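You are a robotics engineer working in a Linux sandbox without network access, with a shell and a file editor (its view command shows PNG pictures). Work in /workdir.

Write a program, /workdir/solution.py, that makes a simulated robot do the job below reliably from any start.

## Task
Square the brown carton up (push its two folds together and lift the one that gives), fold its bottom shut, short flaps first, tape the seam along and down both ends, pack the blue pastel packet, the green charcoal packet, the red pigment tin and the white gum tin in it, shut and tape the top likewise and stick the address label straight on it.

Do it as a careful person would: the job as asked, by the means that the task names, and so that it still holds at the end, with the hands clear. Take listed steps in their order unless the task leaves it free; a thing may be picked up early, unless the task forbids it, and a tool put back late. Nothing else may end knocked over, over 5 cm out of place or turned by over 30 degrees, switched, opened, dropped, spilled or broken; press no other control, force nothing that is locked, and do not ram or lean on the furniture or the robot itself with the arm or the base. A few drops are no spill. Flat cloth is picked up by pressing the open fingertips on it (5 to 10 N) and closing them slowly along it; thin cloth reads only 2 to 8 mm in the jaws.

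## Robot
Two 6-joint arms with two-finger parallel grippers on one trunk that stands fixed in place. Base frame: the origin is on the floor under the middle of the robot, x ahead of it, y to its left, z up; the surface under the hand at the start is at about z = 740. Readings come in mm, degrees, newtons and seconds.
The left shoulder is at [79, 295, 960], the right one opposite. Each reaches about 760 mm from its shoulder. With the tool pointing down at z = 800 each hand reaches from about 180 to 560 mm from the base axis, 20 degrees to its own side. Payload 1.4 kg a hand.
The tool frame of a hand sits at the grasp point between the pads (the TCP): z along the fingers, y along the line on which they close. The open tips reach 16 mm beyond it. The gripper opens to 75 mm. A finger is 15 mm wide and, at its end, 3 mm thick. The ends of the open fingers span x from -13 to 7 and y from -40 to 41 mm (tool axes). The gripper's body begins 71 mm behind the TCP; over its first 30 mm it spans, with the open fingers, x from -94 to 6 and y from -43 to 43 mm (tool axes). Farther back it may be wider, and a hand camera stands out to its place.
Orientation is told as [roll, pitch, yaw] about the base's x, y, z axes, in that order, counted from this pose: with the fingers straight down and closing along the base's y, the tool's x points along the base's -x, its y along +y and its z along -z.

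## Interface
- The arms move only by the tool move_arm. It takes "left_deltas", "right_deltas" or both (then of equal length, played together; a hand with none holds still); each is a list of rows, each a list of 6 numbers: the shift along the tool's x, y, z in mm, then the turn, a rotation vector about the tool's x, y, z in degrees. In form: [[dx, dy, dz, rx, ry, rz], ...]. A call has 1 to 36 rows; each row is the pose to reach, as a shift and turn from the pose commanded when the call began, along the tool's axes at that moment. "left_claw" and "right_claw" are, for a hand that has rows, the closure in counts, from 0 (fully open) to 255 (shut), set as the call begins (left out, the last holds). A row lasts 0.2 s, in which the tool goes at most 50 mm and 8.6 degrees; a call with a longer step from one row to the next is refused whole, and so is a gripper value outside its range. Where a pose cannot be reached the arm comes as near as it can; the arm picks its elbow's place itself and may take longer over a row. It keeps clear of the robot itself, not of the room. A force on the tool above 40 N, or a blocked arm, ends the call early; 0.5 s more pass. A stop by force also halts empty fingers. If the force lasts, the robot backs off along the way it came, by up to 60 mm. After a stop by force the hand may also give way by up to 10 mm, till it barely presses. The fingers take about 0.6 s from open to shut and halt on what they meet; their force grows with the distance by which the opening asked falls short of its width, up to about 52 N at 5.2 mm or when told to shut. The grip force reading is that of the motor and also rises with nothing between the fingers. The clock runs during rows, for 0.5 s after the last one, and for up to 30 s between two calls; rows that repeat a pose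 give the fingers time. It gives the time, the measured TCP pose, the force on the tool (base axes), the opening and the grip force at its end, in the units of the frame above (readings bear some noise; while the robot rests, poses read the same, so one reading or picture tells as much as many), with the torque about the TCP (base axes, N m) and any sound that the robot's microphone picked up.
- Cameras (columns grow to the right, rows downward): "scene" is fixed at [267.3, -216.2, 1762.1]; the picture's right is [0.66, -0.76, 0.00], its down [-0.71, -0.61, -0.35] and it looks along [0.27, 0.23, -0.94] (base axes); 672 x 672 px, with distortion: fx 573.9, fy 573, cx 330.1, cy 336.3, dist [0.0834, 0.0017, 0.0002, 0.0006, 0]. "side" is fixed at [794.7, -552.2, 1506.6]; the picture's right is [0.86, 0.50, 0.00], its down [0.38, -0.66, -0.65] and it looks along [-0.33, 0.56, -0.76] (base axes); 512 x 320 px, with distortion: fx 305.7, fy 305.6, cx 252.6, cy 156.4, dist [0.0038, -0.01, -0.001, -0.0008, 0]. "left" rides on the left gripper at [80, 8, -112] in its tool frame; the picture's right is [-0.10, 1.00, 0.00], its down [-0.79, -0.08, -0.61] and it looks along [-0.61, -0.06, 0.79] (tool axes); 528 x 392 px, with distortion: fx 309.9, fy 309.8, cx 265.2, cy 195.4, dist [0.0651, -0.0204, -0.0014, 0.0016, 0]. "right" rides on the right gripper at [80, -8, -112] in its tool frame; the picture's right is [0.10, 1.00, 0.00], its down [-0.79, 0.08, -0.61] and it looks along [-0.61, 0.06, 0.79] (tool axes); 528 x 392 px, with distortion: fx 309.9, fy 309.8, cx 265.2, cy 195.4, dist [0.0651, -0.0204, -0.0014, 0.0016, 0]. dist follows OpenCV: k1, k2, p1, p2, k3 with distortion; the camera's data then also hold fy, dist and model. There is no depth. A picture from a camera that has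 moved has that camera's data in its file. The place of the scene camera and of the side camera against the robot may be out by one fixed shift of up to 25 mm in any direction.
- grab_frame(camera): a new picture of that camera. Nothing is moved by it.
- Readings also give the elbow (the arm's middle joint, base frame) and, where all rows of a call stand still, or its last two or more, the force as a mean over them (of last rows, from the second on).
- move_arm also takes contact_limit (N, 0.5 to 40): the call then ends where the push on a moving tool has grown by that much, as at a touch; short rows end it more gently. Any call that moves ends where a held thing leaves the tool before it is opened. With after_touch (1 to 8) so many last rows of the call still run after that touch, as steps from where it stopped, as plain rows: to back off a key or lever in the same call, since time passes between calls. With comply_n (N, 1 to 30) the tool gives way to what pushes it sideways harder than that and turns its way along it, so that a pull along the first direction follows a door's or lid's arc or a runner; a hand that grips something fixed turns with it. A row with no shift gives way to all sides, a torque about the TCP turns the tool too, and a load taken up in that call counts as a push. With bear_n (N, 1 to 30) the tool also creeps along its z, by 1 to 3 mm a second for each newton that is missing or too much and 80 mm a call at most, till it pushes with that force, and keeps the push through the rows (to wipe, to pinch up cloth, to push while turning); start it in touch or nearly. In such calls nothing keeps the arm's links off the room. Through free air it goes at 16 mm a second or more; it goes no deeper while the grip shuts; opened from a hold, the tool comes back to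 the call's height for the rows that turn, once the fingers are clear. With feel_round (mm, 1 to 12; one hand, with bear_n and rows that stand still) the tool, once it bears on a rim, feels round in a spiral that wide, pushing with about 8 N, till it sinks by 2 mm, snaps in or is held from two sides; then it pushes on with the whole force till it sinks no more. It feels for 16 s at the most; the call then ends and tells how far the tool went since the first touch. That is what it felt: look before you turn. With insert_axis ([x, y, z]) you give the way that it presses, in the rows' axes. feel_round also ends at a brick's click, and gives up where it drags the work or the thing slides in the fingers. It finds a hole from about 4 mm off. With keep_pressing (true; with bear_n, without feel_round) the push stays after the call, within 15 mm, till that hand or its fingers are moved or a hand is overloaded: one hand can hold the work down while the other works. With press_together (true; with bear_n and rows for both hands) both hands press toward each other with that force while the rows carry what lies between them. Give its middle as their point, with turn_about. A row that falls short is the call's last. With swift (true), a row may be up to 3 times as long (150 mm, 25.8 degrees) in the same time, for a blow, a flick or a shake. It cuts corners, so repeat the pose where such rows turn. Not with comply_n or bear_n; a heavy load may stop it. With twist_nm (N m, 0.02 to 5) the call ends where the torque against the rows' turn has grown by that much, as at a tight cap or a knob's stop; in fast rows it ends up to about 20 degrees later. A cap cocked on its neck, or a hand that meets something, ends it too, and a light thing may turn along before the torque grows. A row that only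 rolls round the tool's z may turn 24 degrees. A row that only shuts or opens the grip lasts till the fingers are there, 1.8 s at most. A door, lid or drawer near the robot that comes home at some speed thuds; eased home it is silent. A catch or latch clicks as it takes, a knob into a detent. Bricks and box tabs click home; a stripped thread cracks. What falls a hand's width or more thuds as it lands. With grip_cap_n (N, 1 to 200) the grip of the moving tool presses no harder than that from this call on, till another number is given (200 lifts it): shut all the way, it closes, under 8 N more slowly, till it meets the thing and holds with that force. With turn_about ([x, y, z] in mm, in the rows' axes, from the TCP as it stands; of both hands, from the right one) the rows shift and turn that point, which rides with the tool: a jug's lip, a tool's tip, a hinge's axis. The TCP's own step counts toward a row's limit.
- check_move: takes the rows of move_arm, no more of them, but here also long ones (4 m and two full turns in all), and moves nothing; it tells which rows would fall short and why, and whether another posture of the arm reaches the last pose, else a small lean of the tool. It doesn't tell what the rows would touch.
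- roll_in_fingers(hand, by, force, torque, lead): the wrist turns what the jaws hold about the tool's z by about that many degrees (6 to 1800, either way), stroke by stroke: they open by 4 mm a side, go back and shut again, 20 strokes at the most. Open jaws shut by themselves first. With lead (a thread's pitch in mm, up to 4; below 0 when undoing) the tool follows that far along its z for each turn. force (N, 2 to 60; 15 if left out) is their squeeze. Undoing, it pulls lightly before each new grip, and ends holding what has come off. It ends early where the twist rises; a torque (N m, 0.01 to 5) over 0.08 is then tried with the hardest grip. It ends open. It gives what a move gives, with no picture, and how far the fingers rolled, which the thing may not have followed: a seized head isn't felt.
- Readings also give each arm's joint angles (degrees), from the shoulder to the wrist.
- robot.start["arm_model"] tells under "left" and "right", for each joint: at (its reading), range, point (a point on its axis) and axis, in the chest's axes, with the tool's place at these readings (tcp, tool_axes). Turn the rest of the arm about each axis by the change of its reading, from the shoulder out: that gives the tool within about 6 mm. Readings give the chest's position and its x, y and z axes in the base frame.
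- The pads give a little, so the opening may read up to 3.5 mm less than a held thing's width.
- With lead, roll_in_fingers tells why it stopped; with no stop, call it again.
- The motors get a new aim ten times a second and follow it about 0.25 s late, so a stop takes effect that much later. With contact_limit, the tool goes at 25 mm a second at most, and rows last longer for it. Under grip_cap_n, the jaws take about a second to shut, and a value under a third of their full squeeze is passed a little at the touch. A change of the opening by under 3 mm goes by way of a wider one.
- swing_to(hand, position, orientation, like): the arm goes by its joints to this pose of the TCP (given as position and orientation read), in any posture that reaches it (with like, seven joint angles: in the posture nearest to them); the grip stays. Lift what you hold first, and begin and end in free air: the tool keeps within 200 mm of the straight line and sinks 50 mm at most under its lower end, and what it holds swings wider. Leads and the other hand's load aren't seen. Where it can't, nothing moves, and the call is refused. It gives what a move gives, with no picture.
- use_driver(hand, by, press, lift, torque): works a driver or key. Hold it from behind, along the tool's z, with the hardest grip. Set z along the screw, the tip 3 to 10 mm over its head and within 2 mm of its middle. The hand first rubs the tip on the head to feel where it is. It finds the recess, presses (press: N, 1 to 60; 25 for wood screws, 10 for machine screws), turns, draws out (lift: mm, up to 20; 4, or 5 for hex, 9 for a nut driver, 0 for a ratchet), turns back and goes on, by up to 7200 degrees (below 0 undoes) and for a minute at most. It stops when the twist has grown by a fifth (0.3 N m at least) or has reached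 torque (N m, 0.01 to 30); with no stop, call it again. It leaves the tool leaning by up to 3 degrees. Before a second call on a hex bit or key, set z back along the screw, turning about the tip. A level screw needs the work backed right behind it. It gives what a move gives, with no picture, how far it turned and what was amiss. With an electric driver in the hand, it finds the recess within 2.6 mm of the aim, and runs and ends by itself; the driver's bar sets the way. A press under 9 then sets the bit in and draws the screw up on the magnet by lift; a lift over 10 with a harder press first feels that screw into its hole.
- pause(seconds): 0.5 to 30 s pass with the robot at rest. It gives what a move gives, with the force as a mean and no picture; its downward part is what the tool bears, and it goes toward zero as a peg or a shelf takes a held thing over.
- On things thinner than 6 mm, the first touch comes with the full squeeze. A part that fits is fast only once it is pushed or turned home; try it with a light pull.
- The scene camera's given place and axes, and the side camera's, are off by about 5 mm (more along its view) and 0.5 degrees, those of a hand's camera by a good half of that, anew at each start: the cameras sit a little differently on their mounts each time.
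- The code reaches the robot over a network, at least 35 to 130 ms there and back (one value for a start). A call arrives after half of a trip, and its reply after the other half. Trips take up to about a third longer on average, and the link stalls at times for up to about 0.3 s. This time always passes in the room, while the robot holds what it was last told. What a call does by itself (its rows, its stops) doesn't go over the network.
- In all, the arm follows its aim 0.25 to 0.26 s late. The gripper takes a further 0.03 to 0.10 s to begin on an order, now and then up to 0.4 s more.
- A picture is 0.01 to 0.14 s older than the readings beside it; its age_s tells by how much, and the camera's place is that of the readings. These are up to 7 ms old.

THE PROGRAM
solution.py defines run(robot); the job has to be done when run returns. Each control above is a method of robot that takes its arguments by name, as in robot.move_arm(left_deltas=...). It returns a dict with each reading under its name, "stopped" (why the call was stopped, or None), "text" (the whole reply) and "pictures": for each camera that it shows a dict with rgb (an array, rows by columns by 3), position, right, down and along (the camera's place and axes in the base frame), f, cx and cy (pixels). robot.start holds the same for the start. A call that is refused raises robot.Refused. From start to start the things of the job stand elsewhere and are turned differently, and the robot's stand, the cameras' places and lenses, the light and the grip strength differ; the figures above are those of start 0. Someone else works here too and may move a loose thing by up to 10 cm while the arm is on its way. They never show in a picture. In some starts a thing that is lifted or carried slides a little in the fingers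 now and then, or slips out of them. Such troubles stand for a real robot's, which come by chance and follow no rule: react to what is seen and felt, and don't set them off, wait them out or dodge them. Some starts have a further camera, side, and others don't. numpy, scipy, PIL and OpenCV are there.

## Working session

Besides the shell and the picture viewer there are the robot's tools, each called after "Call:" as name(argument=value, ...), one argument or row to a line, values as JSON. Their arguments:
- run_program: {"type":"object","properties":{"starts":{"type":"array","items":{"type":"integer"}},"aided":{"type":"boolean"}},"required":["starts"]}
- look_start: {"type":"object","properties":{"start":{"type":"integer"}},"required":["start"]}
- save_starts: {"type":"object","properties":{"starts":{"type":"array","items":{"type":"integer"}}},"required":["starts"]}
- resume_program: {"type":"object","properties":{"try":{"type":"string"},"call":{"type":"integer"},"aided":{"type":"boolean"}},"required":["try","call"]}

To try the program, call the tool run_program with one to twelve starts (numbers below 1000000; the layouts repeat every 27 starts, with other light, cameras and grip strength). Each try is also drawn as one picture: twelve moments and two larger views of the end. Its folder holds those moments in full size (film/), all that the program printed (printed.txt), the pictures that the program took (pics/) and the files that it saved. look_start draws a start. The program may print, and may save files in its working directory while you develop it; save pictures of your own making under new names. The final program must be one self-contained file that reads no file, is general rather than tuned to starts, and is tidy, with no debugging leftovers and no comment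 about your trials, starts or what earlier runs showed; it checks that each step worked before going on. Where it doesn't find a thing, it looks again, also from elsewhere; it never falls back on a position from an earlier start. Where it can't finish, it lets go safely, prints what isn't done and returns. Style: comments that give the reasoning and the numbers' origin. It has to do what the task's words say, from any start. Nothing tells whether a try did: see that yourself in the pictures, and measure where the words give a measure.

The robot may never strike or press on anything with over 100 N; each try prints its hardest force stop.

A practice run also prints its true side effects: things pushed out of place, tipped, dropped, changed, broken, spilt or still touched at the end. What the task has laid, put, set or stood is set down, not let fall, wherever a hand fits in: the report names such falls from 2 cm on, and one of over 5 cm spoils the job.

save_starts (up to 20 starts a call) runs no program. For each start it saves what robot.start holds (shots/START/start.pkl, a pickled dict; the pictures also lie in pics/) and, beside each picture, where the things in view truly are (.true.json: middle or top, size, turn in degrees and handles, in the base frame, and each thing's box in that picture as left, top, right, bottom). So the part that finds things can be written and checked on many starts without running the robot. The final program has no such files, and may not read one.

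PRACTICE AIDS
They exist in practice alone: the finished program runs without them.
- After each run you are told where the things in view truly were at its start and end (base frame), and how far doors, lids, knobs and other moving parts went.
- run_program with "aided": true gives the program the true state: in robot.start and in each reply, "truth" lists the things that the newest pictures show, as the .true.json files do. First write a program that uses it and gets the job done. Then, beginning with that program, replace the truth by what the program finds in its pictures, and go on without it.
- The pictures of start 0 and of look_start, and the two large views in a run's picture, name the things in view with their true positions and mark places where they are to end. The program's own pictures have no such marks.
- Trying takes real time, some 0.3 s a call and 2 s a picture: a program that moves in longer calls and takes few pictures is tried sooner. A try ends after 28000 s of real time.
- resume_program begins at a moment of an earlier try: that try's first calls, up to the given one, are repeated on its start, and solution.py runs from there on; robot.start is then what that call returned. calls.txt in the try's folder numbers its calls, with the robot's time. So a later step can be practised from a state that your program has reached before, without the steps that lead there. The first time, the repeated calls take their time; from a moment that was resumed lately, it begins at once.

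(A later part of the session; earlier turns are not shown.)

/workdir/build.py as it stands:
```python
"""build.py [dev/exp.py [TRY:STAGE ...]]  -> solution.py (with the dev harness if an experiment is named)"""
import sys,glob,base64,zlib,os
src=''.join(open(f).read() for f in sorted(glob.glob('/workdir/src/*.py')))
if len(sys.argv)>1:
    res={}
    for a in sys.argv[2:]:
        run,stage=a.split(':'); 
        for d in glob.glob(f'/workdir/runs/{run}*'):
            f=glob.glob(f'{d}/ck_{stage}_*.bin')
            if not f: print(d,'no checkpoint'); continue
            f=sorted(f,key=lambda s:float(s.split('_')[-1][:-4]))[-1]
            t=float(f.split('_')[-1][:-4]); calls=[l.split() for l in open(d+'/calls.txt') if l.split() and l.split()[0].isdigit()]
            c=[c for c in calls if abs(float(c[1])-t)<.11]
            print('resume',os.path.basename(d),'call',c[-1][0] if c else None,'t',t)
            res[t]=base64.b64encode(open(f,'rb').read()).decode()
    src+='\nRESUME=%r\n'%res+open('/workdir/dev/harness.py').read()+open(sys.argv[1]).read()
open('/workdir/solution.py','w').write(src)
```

```bash
cd /workdir; cat src/75_opening.py src/80_folding.py
```

```text
# ---------------------------------------------------------------- making the carton up

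# Where the fingertips press on the flat carton to slide it: on its two upper walls, well apart.
FLAT_TIPS = {"left": vec((-40, 20, 11)), "right": vec((190, 20, 13))}


def lay_out(scene):
    """Bring the flat carton to where both hands can get at its folds."""
    def merit(pose):
        return squaring_merit(scene, *pose[0][:2], heading(pose[1][:, 0]))

    for _ in range(3):
        if merit(scene.things["carton"].pose) > merit(scene.squaring_spot) - 0.7:
            return
        drag(scene, "carton", FLAT_TIPS, scene.squaring_spot, 6)


def see_carton(scene, shift=10, corner=3, flaps=10, hands=HANDS, from_here=False):
    """Fit the carton to a picture from each of the hands, and to further ones if those leave a doubt."""
    old, views = scene.things["carton"], []
    spread = np.r_[shift, shift, 0, 0, 0, shift / 2.5, corner, np.zeros(4), np.full(4, flaps)]
    points = outline_of(old)[::3]
    for count, hand in enumerate(3 * hands):
        stay = from_here and count < len(hands)
        views.append(scene.picture(hand) if stay else scene.look(hand, points, distances=(300, 480), unlike=views))
        if count + 1 >= len(hands):
            found = scene.eyes.fit(old, views, spread)
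            if found.share > 0.5:
                scene.things["carton"], scene.carton_doubts = found, []
                return found
    scene.carton_doubts = scene.carton_doubts or [old]
    raise GiveUp("the carton was not seen as expected")


def find_carton(scene):
    """Find the carton anew after a mishap, in whichever of its possible states fits best."""
    guesses, views = [scene.things["carton"], *scene.carton_doubts], []
    points = np.vstack([outline_of(guess) for guess in guesses])
    low, high = points.min(0) - 50, points.max(0) + 30
    room = Room([*scene.parts("carton"), fixed(block(*np.c_[low, high].ravel()))])
    for hand in 2 * HANDS:
        scene.step_aside(*HANDS)
        for _ in range(2):
            views.append(scene.look(hand, points[::len(points) // 24], room, distances=(350, 520), unlike=views))
        fits = []
        for guess in guesses:
            spread = np.r_[20, 20, 0, 0, 0, 8, 10, np.zeros(4), np.full(4, 15 * (guess.build is carton_parts))]
            nearby = next(candidates(scene.eyes, views, guess, np.arange(-32, 33, 8), scene.edges, scene.parts("carton")))[0]
            fits += [scene.eyes.fit(start, views, spread) for start in (guess, nearby)]
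        found = max(fits, key=lambda fit: fit.share)
        if found.share > 0.5 and len(views) > 2:
            scene.things["carton"], scene.carton_doubts = found, []
            return
    raise GiveUp("the carton was not found")


# The push that turns the walls is great while they lie flat and falls as they rise: corner angles and newtons.
OPENING_PUSH = np.array([(0, 25), (10, 22), (20, 15), (30, 8), (45, 4), (60, 2), (75, 1), (108, 1), (114, 0)])
# Slid so far to the right, the carton stays within the right hand's reach as it leans over.
SLIDE = 110


def fold_goal(thing, hand, angle, slide=0, up=0, out=0, share=1):
    """Where a hand works on its fold of the lying carton at a corner angle, and its push."""
    u, v, _ = thing.axes.T
    push = -SIDE[hand] * np.interp(angle, *OPENING_PUSH.T) * u
    if hand == "left":
        # It holds the left fold back till the wall above that begins to lean over it.
        along, height = np.interp(angle, [108, 120, 135], [-123, -193, -263]), np.interp(angle, [108, 120, 135], [3, 63, 133])
        lean, down = np.interp(angle, [85, 100], [35, 48]), np.interp(angle, [20, 35], [3, 1]) * (slide == 0)
        up += 12 * (slide > 0)
    else:
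        # Leaning over the fold, the finger keeps it from riding up and off the tip.
        along, height = WIDTH * vec(*cs(angle)) + (115, np.interp(angle, [0, 10, 95, 135], [3, -10, -8, -14]))
        lean, down = np.interp(angle, [20, 85, 110, 135], [25, 10, 30, 35]), 2 * ramp(angle, 70, 100)
    # Once it is off the table, the right hand also points away from the robot, which eases its reach.
    forward = 20 * ramp(angle, 30, 75) * (hand == "right")
    return Goal(thing.place + (along + slide + SIDE[hand] * out) * u + (height + up) * Z,
                turn(v, -lean) @ axes_from(-Z, -v) @ about(1, -forward), share * (push - down * Z))


def press_open(scene, widest):
    """Push the two folds together and lead the right one, which gives, up and over to the widest angle."""
    body, start = scene.body, scene.things["carton"].shape[CORNER] - FLAT_CORNER

    def goals(angle, **changes):
        return {hand: fold_goal(scene.things["carton"], hand, angle, **changes) for hand in HANDS}

    def follow(*stages):
        body.move({hand: [stage[hand] for stage in stages] for hand in HANDS}, rows=3)

    def lag():
        return sum(SIDE[hand] * (body.pose(hand)[0] - body.aim(hand).place) @ u for hand in HANDS)

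    u = scene.things["carton"].axes[:, 0]
    scene.carton_doubts = [scene.things["carton"].changed(np.r_[share * SLIDE * u, 0, 0, 0, corner - start, np.zeros(8)])
                           for corner, share in ((0, 0), (25, 0), (55, 0), (85, 0.8))]
    body.travel(goals(start, up=70, out=17), scene.room(), dict.fromkeys(HANDS, 75))
    if not scene.confirm("carton", *HANDS):
        raise GiveUp("the carton was no longer in its place")
    body.move(goals(start, up=20, out=17, share=0), dict.fromkeys(HANDS, 0), step=12)
    body.settle(*HANDS)
    # The fingertips feel for the table, so as to catch folds that are only 7 mm thick.
    body.move({hand: goal._replace(force=-2 * Z) for hand, goal in goals(start, out=17).items()}, rows=6)
    follow(goals(start, share=0.2), goals(start, share=0.6), goals(start))
    follow(*[goals(max(angle, start)) for angle in (10, 20, 30, 45, 60, 75, 85)])
    # A stiff carton is first lifted flat; the hands then lag, and press the harder till it gives.
    for share in (1, 4, 7, 10):
        if lag() > 40:
            follow(goals(85, share=share))
    if abs(lag()) > 45:
        raise GiveUp("the carton did not open between the fingertips")
    follow(*[goals(85, slide=slide) for slide in (1, SLIDE / 2, SLIDE)])
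    follow(*[goals(angle, slide=SLIDE) for angle in (95, 108, 114, 120, (120 + widest) / 2, widest)])
    body.wait(4)
    body.move({"right": [goals(angle, slide=SLIDE, up=out / 2, out=out, share=0)["right"]
                         for angle, out in ((120, 0), (105, 5), (90, 15), (80, 50))]})
    scene.things["carton"] = scene.things["carton"].changed(np.r_[0.85 * SLIDE * u, 0, 0, 0, 88 - start, np.zeros(8)])


def standing(pose, corner, lower, upper):
    """The carton with an open or shut end on a table pose; lower and upper are the folds of short and long flaps."""
    foot = HEIGHT / 2 + (FLAP if lower[1] == 0 else BOARD)
    return Thing(carton_parts, (pose[0] + foot * Z, pose[1]), np.r_[corner, lower[::-1] * 2, upper[::-1] * 2])


def swing_up(thing, spot, along, pitch):
    """Poses of the fingertips as they stand the lying carton on the spot, holding its flap 30 mm from the edge."""
    tilts, pivot = np.r_[0:91:10, 90], vec(0, HEIGHT / 2 + FLAP, 0)
    hinge = vec(WIDTH * cs(thing.shape[CORNER])[0] + along, -HEIGHT / 2, WIDTH + 1.5 * BOARD)
    # The wrist's range has them bend the flap out at first and in at the end, which about cancels.
    axes = about(0, -np.r_[np.linspace(pitch, 78, 10), 62]) @ axes_from(Y, X)
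    tips = about(0, -tilts) @ (hinge - pivot) - (FLAP - 30) * axes[:, :, 2]
    # In the last pose they have let go and drawn back.
    tips[-1] = tips[-2] + 44 * Z
    # The edge that the carton turns on would jam if pushed, so it is drawn and lifted to its place in the first half.
    tips[:, 2] += np.interp(tilts, [10, 30, 50, 60, 80], [0, 8, 8, 4, 0])
    begin, end = chained(thing.pose, (pivot, np.eye(3))), chained(spot, (-(WIDTH / 2 + BOARD) * Y, np.eye(3)))
    return chained(stepped(begin, np.outer(ramp(tilts, 0, 50), pose_step(begin, end))), (tips, axes))


def stand_up(scene):
    """Lift the squared carton by its upper near flap, so that it swings over and stands on its top flaps."""
    body, thing, room = scene.body, scene.things["carton"], scene.room("carton")
    choices, scores = [], []
    # It is set down as near to the folding spot as the right hand reaches.
    for right, along, pitch in zip(*grid(np.arange(0, 241, 20), [30, 0, -30], [32, 40])):
        spot = scene.folding_spot[0] - right * Y, scene.folding_spot[1]
        places, axes = swing_up(thing, spot, along, pitch)
        before = places[0] - 38 * thing.axes[:, 1] + (11 - (FLAP - 30) * cs(pitch)[1]) * Z
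        choices.append((spot, places, axes, before))
        scores.append(ease(body.arms["right"], np.vstack([before, places]), axes[np.r_[0, :len(axes)]], room).min()
                      - right / 160 - pitch / 20)
    spot, places, axes, before = choices[best_of(scores, "lift the carton by its flap")[0]]
    body.travel({"left": ASIDE, "right": Goal(before, axes[0])}, scene.room(), {"right": 57})
    body.settle("right")
    body.move({"right": Goal(before + 32 * thing.axes[:, 1] - 11 * Z)}, step=10)
    body.move({"right": Goal(places[0])}, {"right": 0}, rows=6, grip_cap_n=200)
    if not 0.5 < body.opening("right") < 7:
        raise GiveUp("the flap to lift the carton by was missed")
    scene.carton_doubts = [thing, standing(spot, thing.shape[CORNER], (0, 0), (0, 0))]
    body.move({"right": map(Goal, places[1:-1], axes[1:-1])}, step=15)
    scene.things["carton"] = scene.carton_doubts[-1]
    body.grip("right", 45)
    body.move({"right": Goal(places[-1], axes[-1])}, step=15)


# ---------------------------------------------------------------- moving and folding the standing carton

# How far from the middle of an end wall the fingertips may press: 13 mm are left to its edges.
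TIP_FIELD = vec(WIDTH, HEIGHT) / 2 - 13
# How far from the walls they begin and end.
STAND_OFF = 22


def carrying_ways(scene, poses):
    """Places and orientations of the shut fingertips that go through the poses with the end walls, and their ease."""
    thing, ways, scores = scene.things["carton"], {}, []
    rooms = [Room(scene.parts("carton") + thing.build(pose, thing.shape)) for pose in poses]
    # The carton can swing on the fingertips as on a spindle.  They press through its centre of gravity or,
    # if it is to roll, toward the side that is to come up, so that its weight helps.
    volumes = [(part.shape.half.prod(), corners_of(part).mean(0)) for part in thing.parts()]
    centre = (np.average([middle for _, middle in volumes], 0, [volume for volume, _ in volumes]) - thing.place) @ thing.axes
    up, final_up = poses[0][1][2], poses[-1][1][2]
    level = (centre + 50 * (final_up - up * (up @ final_up)))[1:].clip(-TIP_FIELD, TIP_FIELD)
    for hand in HANDS:
        own, score = cone(-SIDE[hand] * X, 70)
        places = [pose[0] + pose[1] @ vec(SIDE[hand] * (LENGTH / 2 + BOARD + 4), *level) for pose in poses]
        worst = np.zeros(len(own))
        for k, gap in [(0, STAND_OFF), (-1, STAND_OFF), *[(k, 0) for k in range(len(poses))]]:
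            able, axes = np.isfinite(worst), poses[k][1]
            worst[able] = np.minimum(worst[able], ease(scene.body.arms[hand], places[k] + SIDE[hand] * gap * axes[:, 0],
                                                       axes @ own[able], rooms[k], touching=True))
        k = best_of(score + worst, f"press on the carton's {hand} end")
        ways[hand] = [(place, pose[1] @ own[k]) for place, pose in zip(places, poses)]
        scores.append((score + worst)[k])
    return ways, min(scores)


def carry_carton(scene, poses, squeeze=6):
    """Take the carton through the poses, its end walls pressed between the hands."""
    body, thing = scene.body, scene.things["carton"]
    ways = carrying_ways(scene, poses)[0]

    def at(k, gap=0, push=0):
        inward = {hand: -SIDE[hand] * poses[k][1][:, 0] for hand in HANDS}
        return {hand: Goal(ways[hand][k][0] - gap * inward[hand], ways[hand][k][1], push * inward[hand]) for hand in HANDS}

    def follow(*stages, **options):
        body.move({hand: [stage[hand] for stage in stages] for hand in HANDS}, **options)

    body.travel(at(0, STAND_OFF), scene.room(), dict.fromkeys(HANDS, 0))
    scene.carton_doubts = [thing, Thing(thing.build, poses[-1], thing.shape)]
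    body.settle(*HANDS)
    follow(at(0, 6), at(0), at(0, 0, squeeze), rows=3)
    follow(*[at(k, 0, squeeze) for k in range(1, len(poses))], step=10, rows=3)
    scene.things["carton"] = scene.carton_doubts[-1]
    follow(at(-1), at(-1, 8), at(-1, STAND_OFF), rows=3)


def sliding_poses(thing, spot):
    return list(zip(*poses_between(thing.pose, (spot[0] + (thing.place[2] - TABLE) * Z, spot[1]), 4)))


def slide_to(scene, spot, within):
    """See that the standing carton is at the spot, to within so many mm at its ends."""
    for _ in range(3):
        poses = sliding_poses(scene.things["carton"], spot)
        if norm(carried(poses[0], FOOTPRINT) - carried(poses[-1], FOOTPRINT)).max() < within:
            return
        carry_carton(scene, poses)
        see_carton(scene, flaps=0)


def quarter_turn(thing, spot):
    """Poses in which the carton is lifted just clear of the table, rolled away from the robot, and set down at the spot."""
    corners = carried(inverse(thing.pose), outline_of(thing))
    rolls = np.r_[0, np.linspace(0, 90, 7), 90]
    axes = rz(rolls / 90 * wrap(heading(spot[1][:, 0]) - heading(thing.axes[:, 0]))) @ thing.axes @ about(0, -rolls)
    heights = TABLE - (axes @ corners.T)[:, 2].min(1) + np.r_[0, np.full(7, 20), 0]
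    places = thing.place + np.outer(rolls / 90, spot[0] - thing.place)
    return list(zip(np.c_[places[:, :2], heights], axes))


# How a pair of flaps is creased: which flap each hand takes, and at some of its angles the fingertips' distance
# from the hinge, the hand's lean, how far it may stray from that, and the push that such board needs.
# A crease springs back by over a third, so the short flaps go right in to the wall to lie level afterward.
Creasing = namedtuple("Creasing", "flaps angles radii leans spreads pushes")
SHORT = Creasing({"left": 3, "right": 1}, *vec((0, 64, 35, 45, 1.5), (25, 64, 35, 45, 2), (50, 64, 32, 45, 2.6),
                                               (75, 63, 28, 45, 3.1), (100, 61, 25, 40, 3.7), (125, 58, 20, 30, 4.2),
                                               (150, 58, 12, 22, 4.8), (162, 58, 8, 22, 5)).T)
LONG = Creasing({"left": 2, "right": 0}, *vec(*[(angle, 64, 45, 70, 2 + angle / 13) for angle in range(0, 91, 15)]).T)


def folded(thing, creasing, angle):
    shape = thing.shape.copy()
    shape[TOP][list(creasing.flaps.values())] = angle
    return Thing(thing.build, thing.pose, shape)


def folding_ways(scene, creasing):
    """For each hand the places, orientations and pushing directions of its fingertips on its flap."""
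    thing, ways = scene.things["carton"], {}
    for hand, k in creasing.flaps.items():
        frames = [folded(thing, creasing, angle).parts()[3 * k + 2].pose for angle in creasing.angles]
        inward = thing.parts()[3 * k].pose[1][:, 1]
        places = [frame[0] + frame[1] @ vec(0, -7, radius) for frame, radius in zip(frames, creasing.radii)]
        # The fingers may lie along the flap that they bend, so it is reckoned a little further on.
        rooms = [Room([*scene.parts("carton"), *folded(thing, creasing, angle + 6).parts(), fence(thing.place, inward)])
                 for angle in creasing.angles]
        cones = [cone(cs(lean)[1] * inward - cs(lean)[0] * Z, spread) for lean, spread in zip(creasing.leans, creasing.spreads)]
        ways[hand] = list(zip(places, steer(scene.body.arms[hand], places, rooms, cones), [frame[1][:, 1] for frame in frames]))
    return ways


def crease(scene, creasing):
    """Bend two opposite flaps at once, so that the two pushes cancel, and hold them till the creases have set."""
    body, ways = scene.body, folding_ways(scene, creasing)
    angles, pushes = creasing.angles, creasing.pushes

    def at(k, push=0, gap=0):
        return {hand: Goal(way[k][0] - gap * way[k][2], way[k][1], push * way[k][2]) for hand, way in ways.items()}

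    def follow(*stages, **options):
        body.move({hand: [stage[hand] for stage in stages] for hand in HANDS}, **options)

    # A flap may lean outward, or be bent part of the way already.
    least = scene.things["carton"].shape[TOP][list(creasing.flaps.values())].min()
    first = max(0, np.searchsorted(angles, least) - 1)
    body.travel(at(first, gap=20 + 1.2 * max(0, -least)), scene.room(), dict.fromkeys(HANDS, 0))
    body.settle(*HANDS)
    scene.carton_doubts = [folded(scene.things["carton"], creasing, angle) for angle in (0, 50, 95)]
    follow(at(first, gap=5), rows=3)
    extra = 0
    for k in [*range(first + 1, len(angles)), -1]:
        follow(at(k, pushes[k] + extra), rows=4)
        # The stiffness of the board is not known beforehand: what the hands lag behind is made up for.
        extra += np.clip(0.15 * np.mean([(way[k][0] - body.pose(hand)[0]) @ way[k][2] for hand, way in ways.items()]), -2, 2)
    body.wait(5)
    rest = 0.62 * angles[-1]
    back = [k for k in range(len(angles) - 1)[::-1] if angles[k] > rest - 30]
    follow(*[at(k, 0.4 * pushes[k] * (angles[k] > rest + 10), 4) for k in back], at(back[-1], gap=25), rows=3)
    scene.things["carton"] = folded(scene.things["carton"], creasing, rest)
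```

```bash
cd /workdir; cat src/70_goods.py; cat dev/harness.py dev/flow.py mk.sh
```

```text
# ---------------------------------------------------------------- sliding things over the table

# Of cardboard or tin on the table, as the hands feel it.
TABLE_FRICTION = 0.4


def drag_ways(scene, name, tips, target):
    """For each hand, the places and orientations of its fingertips as they slide a thing to the target pose."""
    thing, ways = scene.things[name], {}
    poses = list(zip(*poses_between(thing.pose, target, 3)))
    for hand, tip in tips.items():
        places = [carried(pose, tip)[0] for pose in poses]
        rooms = [scene.parts(name) + thing.build(pose, thing.shape) for pose in poses]
        if len(tips) == 2:
            for room, place, pose in zip(rooms, places, poses):
                far = carried(pose, tips[other(hand)])[0]
                room.append(fence((place + far) / 2, far - place))
        ways[hand] = list(zip(places, steer(scene.body.arms[hand], places, map(Room, rooms), [cone(-Z, 70)] * 3)))
    return ways


def drag(scene, name, tips, target, press):
    """Slide a thing to the target pose by shut fingertips that press on it at tips (its own axes)."""
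    body, ways = scene.body, drag_ways(scene, name, tips, target)
    above = {hand: Goal(way[0][0] + 45 * Z, way[0][1]) for hand, way in ways.items()}
    body.travel({**dict.fromkeys(HANDS, ASIDE), **above}, scene.room(), dict.fromkeys(tips, 75))
    before = scene.things[name].pose
    if not scene.confirm(name, *tips):
        raise GiveUp(f"the {name} was no longer in its place")
    shift = scene.things[name].place - before[0]
    body.move({hand: Goal(way[0][0] + shift + 15 * Z) for hand, way in ways.items()}, dict.fromkeys(tips, 0), rows=5)
    body.settle(*tips)
    body.move({hand: [Goal(way[0][0] + shift + 3 * Z), Goal(way[0][0] + shift, None, -press * Z)]
               for hand, way in ways.items()}, rows=3)
    pushes = {hand: TABLE_FRICTION * (press + 0.7) * unit(way[-1][0] - way[0][0] + 1e-6) - press * Z
              for hand, way in ways.items()}
    body.move({hand: [Goal(way[0][0] + shift, None, pushes[hand]), *[Goal(*key, pushes[hand]) for key in way[1:]],
                      Goal(*way[-1], -press * Z)] for hand, way in ways.items()}, step=8, rows=3)
    # The lean of the soft arms is taken back before they lift, or they would flick the thing on.
    ends = {hand: body.pose(hand)[0] for hand in tips}
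    body.move({hand: [Goal(ends[hand], None, -press * Z), Goal(ends[hand] + 4 * Z), Goal(ends[hand] + 50 * Z)]
               for hand in tips}, rows=2)
    moved = np.mean([ends[hand] - way[-1][0] for hand, way in ways.items()], 0) * vec(1, 1, 0)
    scene.things[name] = Thing(scene.things[name].build, (target[0] + moved, target[1]), scene.things[name].shape)
    for hand in tips:
        body.grip(hand, 75)
    scene.confirm(name, *tips)


# ---------------------------------------------------------------- handling the goods

# Firm enough for things of about 1 N, and a good deal less than the jaws' full squeeze on a cardboard packet.
GOODS_GRIP = 22


def extent(name):
    """Length, width and height of one of the goods."""
    return 2 * resting(GOODS[name]).parts()[0].shape.half


def foot(name):
    """Points round the foot of one of the goods, in its own axes."""
    ring = rz(np.arange(0, 360, 22.5))[:, :, 0]
    return (ring if "tin" in name else ring / np.abs(ring).max(1)[:, None]) * extent(name) / 2


def grasps(name):
    """Poses of the fingertips on one of the goods (own axes), and the hand's lean in each."""
    yaw, lean = grid(np.arange(0, 360, 5 if "tin" in name else 180), np.arange(-60, 61, 3))
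    axes, (c, s), height = rz(yaw) @ about(1, lean) @ DOWN, cs(np.abs(lean)), extent(name)[2]
    # The ends of the pads are to lie on the sides, over the middle, with the tips 5 mm clear of the table.
    # At a great lean the camera comes down to the table, and the grasp has to be higher.
    level = np.max([0 * s + height - 26, 5 + 7 * s, np.minimum(82 * s - 136 * c + 38, height - 6)], 0)
    return (9 * axes[:, :, 2] * vec(1, 1, 0) + np.outer(level, Z), axes), np.abs(lean)


def jaws_for(name):
    return min(75, extent(name)[1] + 24)


def grasp_merits(scene, hand, name, pose=None):
    poses, lean = grasps(name)
    places, axes = chained(pose or scene.things[name].pose, poses)
    scores = [ease(scene.body.arms[hand], places + up * Z, axes, scene.room(name), jaws_for(name)) for up in (0, 55)]
    return np.min(scores, 0) - (lean / 45) ** 2


def take(scene, hand, name, suits=0):
    """Pick one of the goods up with the best grasp that suits what follows.  Gives the grasp."""
    body, poses = scene.body, grasps(name)[0]
    k = best_of(grasp_merits(scene, hand, name) + suits, f"take the {name}")
    grasp = poses[0][k], poses[1][k]
    place, axes = chained(scene.things[name].pose, grasp)
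    body.travel({other(hand): ASIDE, hand: Goal(place + 55 * Z, axes)}, scene.room(), {hand: jaws_for(name)})
    place, axes = scene.hover(name, hand, grasp, 55)
    body.move({hand: Goal(place + 38 * Z, axes)}, rows=2)
    body.settle(hand)
    body.move({hand: Goal(place)}, step=9)
    body.grip(hand, 0, rows=5, grip_cap_n=GOODS_GRIP)
    scene.in_hand[hand] = Held(name, scene.things.pop(name), grasp, extent(name)[1])
    outline = np.vstack([foot(name), foot(name) + extent(name)[2] * Z])
    body.arms[hand].held = np.c_[carried(inverse(grasp), outline) + TIP, np.ones(len(outline))]
    body.move({hand: Goal(place + 16 * Z)}, step=8)
    scene.check_hold(hand)
    return grasp


def set_down(scene, hand, pose):
    """Lower what the hand holds to the pose, let it go and draw the fingers up clear of it."""
    body, held = scene.body, scene.in_hand[hand]
    place, axes = chained(pose, held.grasp)
    body.move({hand: Goal(place + 12 * Z, axes)}, step=15)
    body.settle(hand)
    body.move({hand: Goal(place - Z, axes, -Z)}, step=5)
    scene.check_hold(hand)
    body.grip(hand, held.width + 12)
    body.arms[hand].empty()
    scene.things[scene.in_hand.pop(hand).name] = Thing(held.thing.build, pose)
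    body.move({hand: Goal(place + 45 * Z)}, step=12)


def parking_merit(scene, name, pose):
    """Above 0 where one of the goods is out of the carton's way and the left hand can take it from straight above."""
    points = carried(pose, foot(name))
    from_things = free_plan([corners_of(part) for part in scene.parts(name, "carton")])(points).min(-1)
    from_zones = free_plan(carton_zones(scene), scene.edges)(points).min(-1)
    reach = norm((pose[0] - shoulder("left"))[..., :2])
    # The upright hand has to get down beside the open carton.  That can wait till the first goods are out of the way.
    hand = carried(pose, foot(name) * (52 / extent(name)[0] * 2 if "tin" in name else vec(210, 96, 0) / extent(name)))
    beside = free_plan([carried(scene.packing_spot, FOOTPRINT)])(hand).min(-1).clip(min=0 if scene.turned_over else 21)
    return np.min([(from_things - 16) / 20, (from_zones - 18) / 20, (beside - 20) / 20, (470 - reach) / 30, (reach - 250) / 30], 0)


def shift_good(scene, hand, name):
    """Carry one of the goods to a parking place or, with the right hand, to where the left one can take over."""
    body, arm = scene.body, scene.body.arms[hand]
    grasp = take(scene, hand, name)
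    poses = on_table(*grid(np.arange(220, 640, 10.0), np.arange(-50, 520, 10.0), np.arange(0, 360, 15.0)))
    if hand == "left":
        # Filling the table from its left edge leaves the most room for the others.
        spare, liking = parking_merit(scene, name, poses), poses[0][:, 1] / 400
    else:
        gap = free_plan([corners_of(part) for part in scene.parts(name)], scene.edges)
        spare = (gap(carried(poses, foot(name))).min(-1) - 10) / 20
        liking = -norm((poses[0] - shoulder("left"))[:, :2]).clip(min=470) / 60
    places, axes = chained(poses, grasp)
    q, margin = arm.joints(places, axes)
    merit = np.where((spare > 0) & (margin > 2), 2 * spare.clip(max=1) + liking, -np.inf)
    merit -= np.abs(q - body.q(hand)).max(1) / 150
    best = np.argsort(-merit)[:1500]
    held, arm.held = arm.held, NOTHING
    scores = merit[best] + np.min([ease(arm, places[best] + up * Z, axes[best], scene.room(name), jaws_for(name))
                                   for up in (0, 45)], 0)
    arm.held = held
    k = best[best_of(scores, f"put the {name} aside")]
    body.carry_low(hand, Goal(places[k], axes[k]), scene.room(name))
    set_down(scene, hand, (poses[0][k], poses[1][k]))


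def draw_near(scene, name):
    """Slide one of the goods by the shortest clear line to where a hand can grasp it."""
    thing = scene.things[name]
    gap = free_plan([corners_of(part) for part in scene.parts(name)], scene.edges)
    now = gap(carried(thing.pose, foot(name))).min()
    for length, hand, bend in zip(*grid(np.arange(30, 200, 20), HANDS, [0, 25, -25, 50, -50, 80, -80])):
        way = rz(heading(shoulder(hand) - thing.place) + bend)[:, 0]
        target, short = (thing.place + length * way, thing.axes), (thing.place + (length - 15) * way, thing.axes)
        if (gap(carried(poses_between(thing.pose, target, 12), foot(name))).min() > min(now - 3, 12)
                and min(grasp_merits(scene, hand, name, pose).max() for pose in (target, short)) > -2.5):
            # Pressed well behind its middle, a tin is further from tipping forward.
            tips = {hand: (extent(name)[2] * Z - 10 * way @ thing.axes)[None]}
            try:
                drag_ways(scene, name, tips, target)
            except GiveUp:
                continue
            return drag(scene, name, tips, target, 4.5)
    raise GiveUp(f"the {name} is out of reach")


def park(scene, name):
    """See that one of the goods lies ready for packing, out of the carton's way."""
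    for _ in range(4):
        if parking_merit(scene, name, scene.things[name].pose) > -0.25:
            return
        # What the right hand takes has to be picked up once more, so the left one may strain a little further.
        merits = [grasp_merits(scene, hand, name).max() - 1.0 * (hand == "right") for hand in HANDS]
        if np.isfinite(merits).any():
            shift_good(scene, HANDS[np.argmax(merits)], name)
        else:
            draw_near(scene, name)
    raise GiveUp(f"the {name} could not be put aside")
import pickle,io,zlib,base64,sys,time,traceback,types
np.set_printoptions(precision=1,suppress=True,linewidth=170)
_G=globals(); LOG=[]; TRUTH={}; NOW=[0.]; VIEWS=[]
def _names():
    N={id(v):k for k,v in _G.items() if isinstance(v,(type,types.FunctionType))}
    N.update({id(v):('GOODS',k) for k,v in GOODS.items()}); return N
def dumps(o):
    N=_names(); f=io.BytesIO()
    class P(pickle.Pickler):
        def persistent_id(s,x):
            if isinstance(x,Spy): return 'ROBOT'
            if isinstance(x,(type,types.FunctionType)) and id(x) in N and getattr(x,'__module__','')==__name__: return N[id(x)]
    P(f).dump(o); return zlib.compress(f.getvalue(),3)
def loads(b,robot=None):
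    class U(pickle.Unpickler):
        def persistent_load(s,k): return robot if k=='ROBOT' else GOODS[k[1]] if isinstance(k,tuple) else _G[k]
    return U(io.BytesIO(zlib.decompress(b))).load()
def _vget(s):
    d=dict(s.__dict__); d['gain']=(s.image[...,:3].mean((0,1))/s.rgb.mean((0,1))); del d['image']; d['rgb']=cv2.imencode('.jpg',s.rgb[...,::-1],[1,97])[1]; d['free']=cv2.imencode('.png',s.free.astype('u1'))[1]; return d
def _vset(s,d):
    s.__dict__.update(d); s.rgb=cv2.imdecode(d['rgb'],1)[...,::-1]; s.free=cv2.imdecode(d['free'],0)>0; s.image=cv2.GaussianBlur((s.rgb*d['gain']).astype('f4'),(0,0),.8)
    s.image=np.dstack([s.image,table_brightness(s.image,s.free)])
View.__getstate__=_vget; View.__setstate__=_vset
def log(*a):
    with open('log.txt','a') as f: print('%.1f'%NOW[0],*a,file=f)
class Spy:
    def __init__(s,r): s.r=r; s.start=r.start; s.Refused=r.Refused; s.take(r.start)
    def take(s,rep):
        NOW[0]=rep.get('time_s',NOW[0])
        for t in rep.get('truth',[]) or []: TRUTH[t['name']]=dict(t,t=NOW[0])
    def __getattr__(s,n):
        def call(**k):
            rep=getattr(s.r,n)(**k); s.take(rep)
            odd=[x for x in rep if 'out of reach' in x]
            if rep.get('stopped') or odd: log('STOP',rep.get('stopped'),[(x,rep[x]) for x in odd],[np.round(rep.get(h+'_joint angles'))for h in HANDS])
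            if rep.get('heard'): log('heard',rep['heard'])
            return rep
        return call
def checkpoint(scene,stage):
    scene.body.reply={k:v for k,v in scene.body.reply.items() if k!='pictures'}
    open('ck_%s_%.2f.bin'%(stage,NOW[0]),'wb').write(dumps(scene)); log('== checkpoint',stage)
def restore(robot):
    for t,b in sorted(RESUME.items(),key=lambda x:abs(x[0]-robot.start['time_s'])):
        if abs(t-robot.start['time_s'])<2: return loads(base64.b64decode(b),robot)
def run(robot):
    robot=Spy(robot); scene=restore(robot) or Scene(robot)
    try: main(scene)
    except Exception: print('FAILED at',NOW[0],traceback.format_exc().strip().split('\n')[-1]); log(' < '.join('%s:%d'%(f.name,f.lineno) for f in traceback.extract_tb(sys.exc_info()[2])[::-1] if f.name!='g'))
    open('views.bin','wb').write(dumps((VIEWS,TRUTH)))
TN={'blue packet':'blue pastel packet','green packet':'green charcoal packet','red tin':'red pigment tin','white tin':'white gum tin','carton':'brown carton','gun':'red tape gun','label':'address label'}
def traced(name):
    f=_G[name]
    def g(*a,**k):
        log('>',name,*[x for x in a if isinstance(x,(str,int,float))])
        try: return f(*a,**k)
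        except GiveUp as e: log('!',name,e); raise
    g.__name__=name; _G[name]=g
_fit=Eyes.fit
def fit(s,thing,views,*a,**k):
    r=_fit(s,thing,views,*a,**k); log('fit',len(views),'share %.2f'%r.share,r.place,'%.1f'%heading(r.axes[:,0]),'moved',r.place-thing.place,r.shape if len(r.shape) else ''); return r
if 'NOLOG' not in _G: Eyes.fit=fit
def tr(name):
    t=TRUTH.get(TN.get(name,name)); return t and (t['centre'],t.get('yaw'),t.get('tilt'),round(NOW[0]-t['t']))
def ctruth():
    A=[];B=[];DA=[];DB=[]; T={k[13:]:v for k,v in TRUTH.items() if k.startswith('brown carton ') and v['t']>=NOW[0]-.5}
    for s_,(a,w,h,ax) in dict(front=(0,-86.75,50.5,[1,0,0]),back=(0,86.75,50.5,[-1,0,0]),left=(-121.75,0,47,[0,0,-1]),right=(121.75,0,47,[0,0,1])).items():
        for e,sg in(('bottom',-1),('top',1)):
            t=T.get('%s %s flap'%(s_,e))
            if t:
                A.append([a,sg*h,w]);B.append(t['pivot'])
                if w: DA.append(np.array(ax)*sg*100); DB.append(np.array(t['axis'])*100)
    ang={''.join(w[0] for w in k.split()):round(t['now']) for k,t in sorted(T.items()) if 'now' in t and k!='back wall' and abs(t['now'])>1.5}
    if len(A)<3: return None,None,ang
    A=np.array(A,float);B=np.array(B,float); R=Rotation.align_vectors(np.vstack([B-B.mean(0)]+DB),np.vstack([A-A.mean(0)]+DA))[0].as_matrix()
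    return B.mean(0)-R@A.mean(0),R,ang
def I(a): return ','.join(str(int(round(x))) for x in a)
def pr(body,tag='',hands=HANDS,cam='scene'):
    body.robot.grab_frame(camera=cam); c,R,ang=ctruth(); s=tag
    for h in hands: p=body.pose(h)[0]; s+=' %s %s e %s F %s'%(h[0].upper(),I(p),I(p-body.aim(h).place),I(body.felt(h)))
    if c is not None: s+=' | c %s hd %.0f up %s'%(I(c),heading(R[:,0]),I(100*R[2]))
    log(s,' '.join('%s=%d'%x for x in ang.items()))
WATCH=[0]; _move=Body.move
def move(s,goals,*a,**k):
    _move(s,goals,*a,**k)
    if WATCH[0] and sys._getframe(1).f_code.co_name in WATCH[0]: pr(s,'',list(goals))
Body.move=move
_picture=Scene.picture
def picture(s,hand):
    v=_picture(s,hand)
    if 'NOLOG' not in _G:
        f=sys._getframe(1); names=[]
        while f and len(names)<4: names.append(f.f_code.co_name); f=f.f_back
        VIEWS.append((NOW[0],names,dumps((v,{h:a.errors for h,a in s.body.arms.items()},s.eyes.cov,s.things))))
    return v
Scene.picture=picture
_send=Body.send
def send(s,commands,*a,**k):
    r=_send(s,commands,*a,**k)
    if 'NOLOG' not in _G:
        f=sys._getframe(1); names=[]
        while f and len(names)<2:
            if f.f_code.co_name not in('play','move','g','follow','send'): names.append(f.f_code.co_name)
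            f=f.f_back
        with open('moves.txt','a') as o: print('%.1f'%NOW[0],'<'.join(names),*['%s %s e %s F %s ft %s o %.0f lag %.0f;'%(h[0].upper(),I(s.pose(h)[0]),I(s.pose(h)[0]-s.aim(h).place),I(s.felt(h)),I(s.reply[h+'_ft_force']),s.opening(h),norm(nominal_chain(h,s.drives[h].sent).place-nominal_chain(h,s.q(h)).place)) for h in commands],file=o)
    return r
Body.send=send
for n in('draw_near','shift_good','drag','press_open','crease','carry_carton','ready_gun','take_gun','put_gun','pack','recover','find_carton','take_label'): traced(n)
WATCH[0]=('roll',)
_ag=Body.agree
def agree(s,h):
    a=s.q(h); _ag(s,h); log('agree',h,s.drives[h].sure,s.q(h)-a,s.q(h)-s.drives[h].aim)
Body.agree=agree
_al=Body.allowed
def allowed(s,h,g):
    r=_al(s,h,g); log('allowed',r,s.q('left').round()); return r
Body.allowed=allowed
def lt():
    t=TRUTH.get('address label'); c,R,_=ctruth()
    if not t or c is None: return None
    U=rz(heading(R[:,0])); return 'label',I((t['centre']-c)@U),'yaw',round(wrap(t['yaw']-heading(R[:,0]),180)),'tilt',t['tilt'],t['foot_top_z'],round(NOW[0]-t['t'])
def stages(scene,upto=99):
    for k,(name,f) in enumerate(JOB[:upto]):
        if k>=getattr(scene,'done',0):
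            attempt(scene,f); scene.done=k+1; checkpoint(scene,'%02d'%k); pr(scene.body,name,[])
    log(lt())
#!/bin/bash
# mk.sh 'main body' [RUN:stage...]
b="$1"; shift; (cat dev/flow.py; printf 'def main(scene):\n    s=scene; %s\n' "$b") > dev/x.py; python build.py dev/x.py "$@"
```

```bash
cd /workdir; cat src/00_head.py src/30_shapes.py src/35_things.py; sed -n 1,110p src/40_vision.py; cat dev/l2.py
```

```text
"""Make up, pack, tape and label a carton with two soft arms and their hand cameras."""
import re
from collections import namedtuple
from contextlib import suppress
from copy import copy

import cv2
import numpy as np
from scipy.linalg import block_diag
from scipy.spatial.distance import cdist
from scipy.spatial.transform import Rotation


# ---------------------------------------------------------------- shapes

class Prism:
    """A convex outline (anticlockwise) drawn out along z."""

    def __init__(self, outline, z0, z1):
        a = np.array(outline, float)
        n = len(a)
        side = unit(np.roll(a, -1, 0) - a)
        self.corners = np.vstack([np.c_[a, np.full(n, z0)], np.c_[a, np.full(n, z1)]])
        self.normals = np.vstack([np.c_[side[:, 1], -side[:, 0], np.zeros(n)], -Z, Z])
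        self.offsets = (self.normals @ self.corners.T).max(1)
        i = np.arange(n)
        j = (i + 1) % n
        # Each edge: its two corners and its two faces.
        self.edges = np.vstack([np.c_[i, j, i, np.full(n, n)], np.c_[i + n, j + n, i, np.full(n, n + 1)],
                                np.c_[j, j + n, i, j]])
        low, high = self.corners.min(0), self.corners.max(0)
        self.middle, self.half = (low + high) / 2, (high - low) / 2
        self.thin = self.half.min() < 3

    def hides(self, eye, points):
        """Which of the points (own axes) lie behind this body or in it, seen from the eye."""
        gap = self.offsets - 0.3 - self.normals @ eye
        rate = (points - eye) @ self.normals.T
        t = gap / np.where(np.abs(rate) < 1e-9, 1e-9, rate)
        return np.where(rate < 0, t, 0).max(1) < np.where(rate >= 0, t, 1).min(1).clip(max=1)


def block(x0, x1, y0, y1, z0, z1):
    return Prism([(x0, y0), (x1, y0), (x1, y1), (x0, y1)], z0, z1)


def drum(x, y, radius, z0, z1):
    c, s = cs(np.arange(0, 360, 15))
    return Prism(np.c_[x + radius * c, y + radius * s], z0, z1)


# A part without a colour is only kept clear of, not looked for.
Part = namedtuple("Part", "shape pose colour")


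# The carton's own axes: x along the long walls, y from the front wall to the back wall, z from the
# bottom to the top.  The sizes are inner ones, as the walls hinge at their inner faces.
LENGTH, WIDTH, HEIGHT, BOARD, FLAP = 240.0, 170.0, 101.0, 3.5, 86.0
FLAT_CORNER = 2.0


def carton_side(length, hinge, slit):
    half = length / 2
    return (block(-half, half, -BOARD / 2, BOARD / 2, -hinge, hinge), hinge,
            block(slit - half, half - slit, -BOARD / 2, BOARD / 2, 0, FLAP))


# Front, right, back, left.  The short flaps hinge one board lower, so that the long ones lie on them.
SIDES = [carton_side(LENGTH, HEIGHT / 2, 4), carton_side(WIDTH, HEIGHT / 2 - BOARD, 3)] * 2
CORNER, BOTTOM, TOP = 0, slice(1, 5), slice(5, 9)


def carton_parts(pose, shape):
    """shape: the angle between the front and left walls, then the folds of the bottom and the top flaps."""
    corner = shape[CORNER]
    end = WIDTH / 2 * vec(*cs(corner), 0)
    walls = ((-end, 0), (LENGTH / 2 * X, corner), (end, 180), (-LENGTH / 2 * X, 180 + corner))
    parts = []
    for (middle, angle), (wall, hinge, flap), bottom, top in zip(walls, SIDES, shape[BOTTOM], shape[TOP]):
        R = rz(angle)
        frame = chained(pose, (middle - BOARD / 2 * R[:, 1], R))
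        parts += [Part(wall, frame, "brown"),
                  Part(flap, chained(frame, (-hinge * Z, about(0, bottom + 180))), "brown"),
                  Part(flap, chained(frame, (hinge * Z, about(0, -top))), "brown")]
    return parts


def lying_carton_parts(pose, shape):
    """The carton on its front wall.  The pose is that wall's middle on the table, x toward the right fold."""
    upright = chained(pose, (BOARD * Z, about(0, 90)))
    return carton_parts(chained(upright, (WIDTH / 2 * vec(*cs(shape[CORNER]), 0), np.eye(3))), shape)


def rigid(*pieces):
    """The build function of a thing made of fixed (shape, colour) pieces."""
    return lambda pose, shape: [Part(piece, pose, colour) for piece, colour in pieces]


# The goods, each from the middle of its foot; x runs along a packet.
GOODS = {"blue packet": rigid((block(-50, 50, -27, 27, 0, 24), "blue")),
         "green packet": rigid((block(-55, 55, -17, 17, 0, 22), "green")),
         "red tin": rigid((drum(0, 0, 24, 0, 42), None), (drum(0, 0, 24, 35, 42), "red"),
                          (drum(0, 0, 19, 41.8, 42.2), "white")),
         "white tin": rigid((drum(0, 0, 21, 0, 36), "pale"), (drum(0, 0, 21, 35.6, 36), "white"))}
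# The tape gun, from the middle of its roller: x from the handle to the nose, z up as it lies on its side.
gun_parts = rigid((block(-295, -168, 23, 44, -14.5, 14.5), "red"), (drum(-107, 60.5, 54, -24, 24), "orange"),
                  (drum(-107, 60.5, 37, 24, 24.4), "red"), (drum(-107, 60.5, 37, -24.4, -24), "red"),
                  (drum(0, 0, 11, 25, 25.4), "black"), (drum(0, 0, 11, -25.4, -25), "black"),
                  (block(-60, 12, -12, 30, -26, 26), None), (block(-185, -160, 40, 80, -29, -20), None))
GUN_HEIGHT = 29
# What shows only when the gun is held up: the steel plate on which it lies, and the tape round the roller.
gun_underside_parts = rigid((Prism([(-183, 15), (0, -6), (4, 2), (-75, 77), (-183, 77)], -29, -26), "pale"),
                            (Prism([(-53, 60), (-10.5, -6.5), (-5, -11.5), (3, -12), (10, -7), (12, 2)], -24, 24), "orange"))
# The label from its middle, and the feeder from the middle of its foot; y runs from the label's free end.
LABEL = block(-38, 38, -57, 57, -0.3, 0.3)
label_parts = rigid((LABEL, "white"))
feeder_parts = rigid((block(-58, 58, -50, 58, 0, 74), "black"))
LABEL_ON_FEEDER = (vec(0, -26, 75), np.eye(3))
# The instruction card is found by a strip along its lower edge, from which it leans back by 30 degrees.
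card_foot_parts = rigid((block(-210, 210, 0, 50, 0, 2), "white"))


def card_parts(pose, shape):
    return [Part(block(-215, 215, -3, 30, 0, 305), chained(pose, (ORIGIN, about(0, -30))), None)]


# ---------------------------------------------------------------- pictures

def finger_hulls(opening):
    """Convex pieces that cover the hand as its camera sees it (tool axes)."""
    # Distance from the tip, least x and thickness of a finger, read off the pictures.
    cuts = ((0, -6, 2), (26, -32, 7), (64, -75, 25), (90, -94, 27))
    hulls = []
    for s in (-1, 1):
        rings = [[(x, s * (opening / 2 + y), 16 - t) for x in (low, 7) for y in (0, thick)] for t, low, thick in cuts]
        hulls += [vec(*a, *b) for a, b in zip(rings, rings[1:])]
    return hulls + [block(-94, 6, -50, 50, -85, -61).corners]


class View:
    """One picture of a hand camera, with the posture in which it was taken."""

    def __init__(self, picture, arm, q, opening, other_arm):
        self.hand, self.q, self.load = arm.hand, q, arm.load
        self.rgb = np.asarray(picture["rgb"])
        self.focal = vec(picture["f"], picture.get("fy", picture["f"]))
        self.centre = vec(picture["cx"], picture["cy"])
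        self.dist = np.asarray(picture.get("dist", np.zeros(5)), float)
        self.size = vec(*self.rgb.shape[1::-1])
        hand_mask = np.zeros(self.rgb.shape[:2], np.uint8)
        for hull in finger_hulls(opening):
            cv2.fillConvexPoly(hand_mask, cv2.convexHull(self.project(MOUNT[arm.hand], hull)[0].astype(np.int32)), 1)
        hidden = cv2.dilate(hand_mask, np.ones((11, 11), np.uint8))
        if len(arm.held):
            outline = cv2.convexHull(self.project(MOUNT[arm.hand], arm.held[:, :3])[0].astype(np.int32))
            cv2.polylines(cv2.fillConvexPoly(hidden, outline, 1), [outline], True, 1, 24)
        for pixel, depth, radius in zip(*self.project(arm.camera(q), other_arm[0]), other_arm[1]):
            if depth > radius + 5 and np.abs(pixel - self.centre).max() < 480:
                cv2.circle(hidden, tuple(pixel.astype(int).tolist()), int(self.focal[0] * (radius + 5) / depth), 1, -1)
        self.free = hidden == 0
        # The fingers are neutral grey, which gives the camera's colour cast.
        own = self.rgb[cv2.erode(hand_mask, np.ones((25, 25), np.uint8)) > 0].mean(0)
        self.image = cv2.GaussianBlur((self.rgb * own.mean() / own).astype(np.float32), (0, 0), 0.8)
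        self.image = np.dstack([self.image, table_brightness(self.image, self.free)])

    def project(self, camera, points):
        """Pixels and depths of points."""
        p = (points - camera[0]) @ camera[1]
        depth = p[..., 2]
        x, y = (np.clip(p[..., k] / np.maximum(depth, 1), -1.6, 1.6) for k in (0, 1))
        k1, k2, p1, p2, k3 = self.dist
        r2 = np.minimum(x * x + y * y, 1.5)
        gain = 1 + r2 * (k1 + r2 * (k2 + r2 * k3))
        bent = (x * gain + 2 * p1 * x * y + p2 * (r2 + 2 * x * x), y * gain + 2 * p2 * x * y + p1 * (r2 + 2 * y * y))
        return np.stack(bent, -1) * self.focal + self.centre, depth

    def shows(self, pixels, depth):
        inside = (depth > 30) & (pixels > 3).all(-1) & (pixels < self.size - 4).all(-1)
        i = np.clip(pixels, 0, self.size - 1).astype(int)
        return inside & self.free[i[..., 1], i[..., 0]]

    def sample(self, image, pixels):
        p = pixels.astype(np.float32)
        return cv2.remap(image, p[..., 0], p[..., 1], cv2.INTER_LINEAR, borderMode=cv2.BORDER_REPLICATE)


def ramp(value, zero, one):
    return np.clip((value - zero) / (one - zero), 0, 1)


# Brightness, red against blue, and green against both.  Of the logarithms, shade changes only the first.
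OPPONENT = vec([1 / 3, 1 / 3, 1 / 3], [1, 0, -1], [-0.5, 1, -0.5]).T


def tones(rgb):
    return np.moveaxis(np.log(rgb + 10) @ OPPONENT, -1, 0)


def table_brightness(image, free):
    """How bright the grey table is, or would be, at each pixel; sunlight falls on parts of it."""
    light, warm, green = tones(image[::4, ::4])
    greyness = free[::4, ::4] / (0.005 + (warm + 0.04) ** 2 + green ** 2) + 1e-3
    level = np.median(light[greyness >= np.percentile(greyness, 92)])
    for _ in range(4):
        weight = greyness / (1 + ((light - level) / 0.2) ** 2) ** 2
        level = cv2.GaussianBlur(weight * light, (0, 0), 11) / cv2.GaussianBlur(weight, (0, 0), 11)
    return cv2.resize(level, image.shape[1::-1]).astype(np.float32)


def likeness(colour, pixels):
    """How well pixels (red, green, blue, the table's brightness) suit a colour, from 0 to 1."""
    light, warm, green = tones(pixels[..., :3])
    light = light - pixels[..., 3]
    neutral = ramp(np.abs(warm - 0.05), 0.4, 0.3) * ramp(np.abs(green), 0.16, 0.1)
    return {"brown": ramp(warm, 0.15, 0.35) * ramp(green, -0.25, -0.12),
            "orange": ramp(warm, 0.55, 0.75),
            "red": ramp(warm, 0.3, 0.55) * ramp(green, -0.08, -0.2),
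            "green": ramp(green, 0.05, 0.14) * ramp(warm, 0.25, 0.1),
            "blue": ramp(warm, -0.15, -0.35),
            "grey": ramp(np.abs(warm + 0.02), 0.2, 0.1) * ramp(np.abs(light), 0.5, 0.2),
            "pale": ramp(light, -0.7, -0.35) * neutral,
            "black": ramp(light, -0.3, -0.6) * neutral,
            "white": ramp(light, 0.03, 0.3) * neutral}[colour]


# ---------------------------------------------------------------- fitting a model to the edges in pictures

def edge_points(view, camera, parts, spacing):
    """Points on those edges of the parts that the view should show: part, own place, outward step."""
    found = []
    for k, (shape, pose, _) in enumerate(parts):
        eye = (camera[0] - pose[0]) @ pose[1]
        facing = shape.normals @ eye > shape.offsets
        a, b = shape.corners[shape.edges[:, 0]], shape.corners[shape.edges[:, 1]]
exec(open('/workdir/dev/new.py').read())
L=pickle.load(open('/workdir/dev/layouts.pkl','rb'))
def synth(k):
    d=L[k]; s=Scene(Fake(0)); s.edges=d['edges']; P=lambda n:on_table(*d[n][0],d[n][1])
    s.things['card']=Thing(card_parts,P('card')); s.things['feeder']=Thing(feeder_parts,P('feeder')); s.things['label']=Thing(label_parts,chained(P('feeder'),LABEL_ON_FEEDER))
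    s.things['gun']=Thing(gun_parts,(P('gun')[0]+29*Z,P('gun')[1])); return s
if __name__=='__main__':
  def fit(s,t,*a,**k): t.share=1; return t
  Eyes.fit=fit; Scene.picture=lambda s,h:s.first_views[h]; _c=choose_pinch
  def choose_pinch(s):
    g,a=_c(s); print('skew %d %d'%(heading(g[:,2])-90,a),end=' '); return g,a
  for k in L:
    try:
        s=synth(k); s.step_aside(*HANDS); s.things['carton']=standing(choose_taping_spot(s,(90,90)),90,(90,90),(90,90)); print(k,end=': '); stick_label(s); c=s.things['carton']; print('ok',I(c.place[:2]),round(heading(c.axes[:,0])),end='; ')
    except (GiveUp,KeyError) as e: print(repr(e))
```

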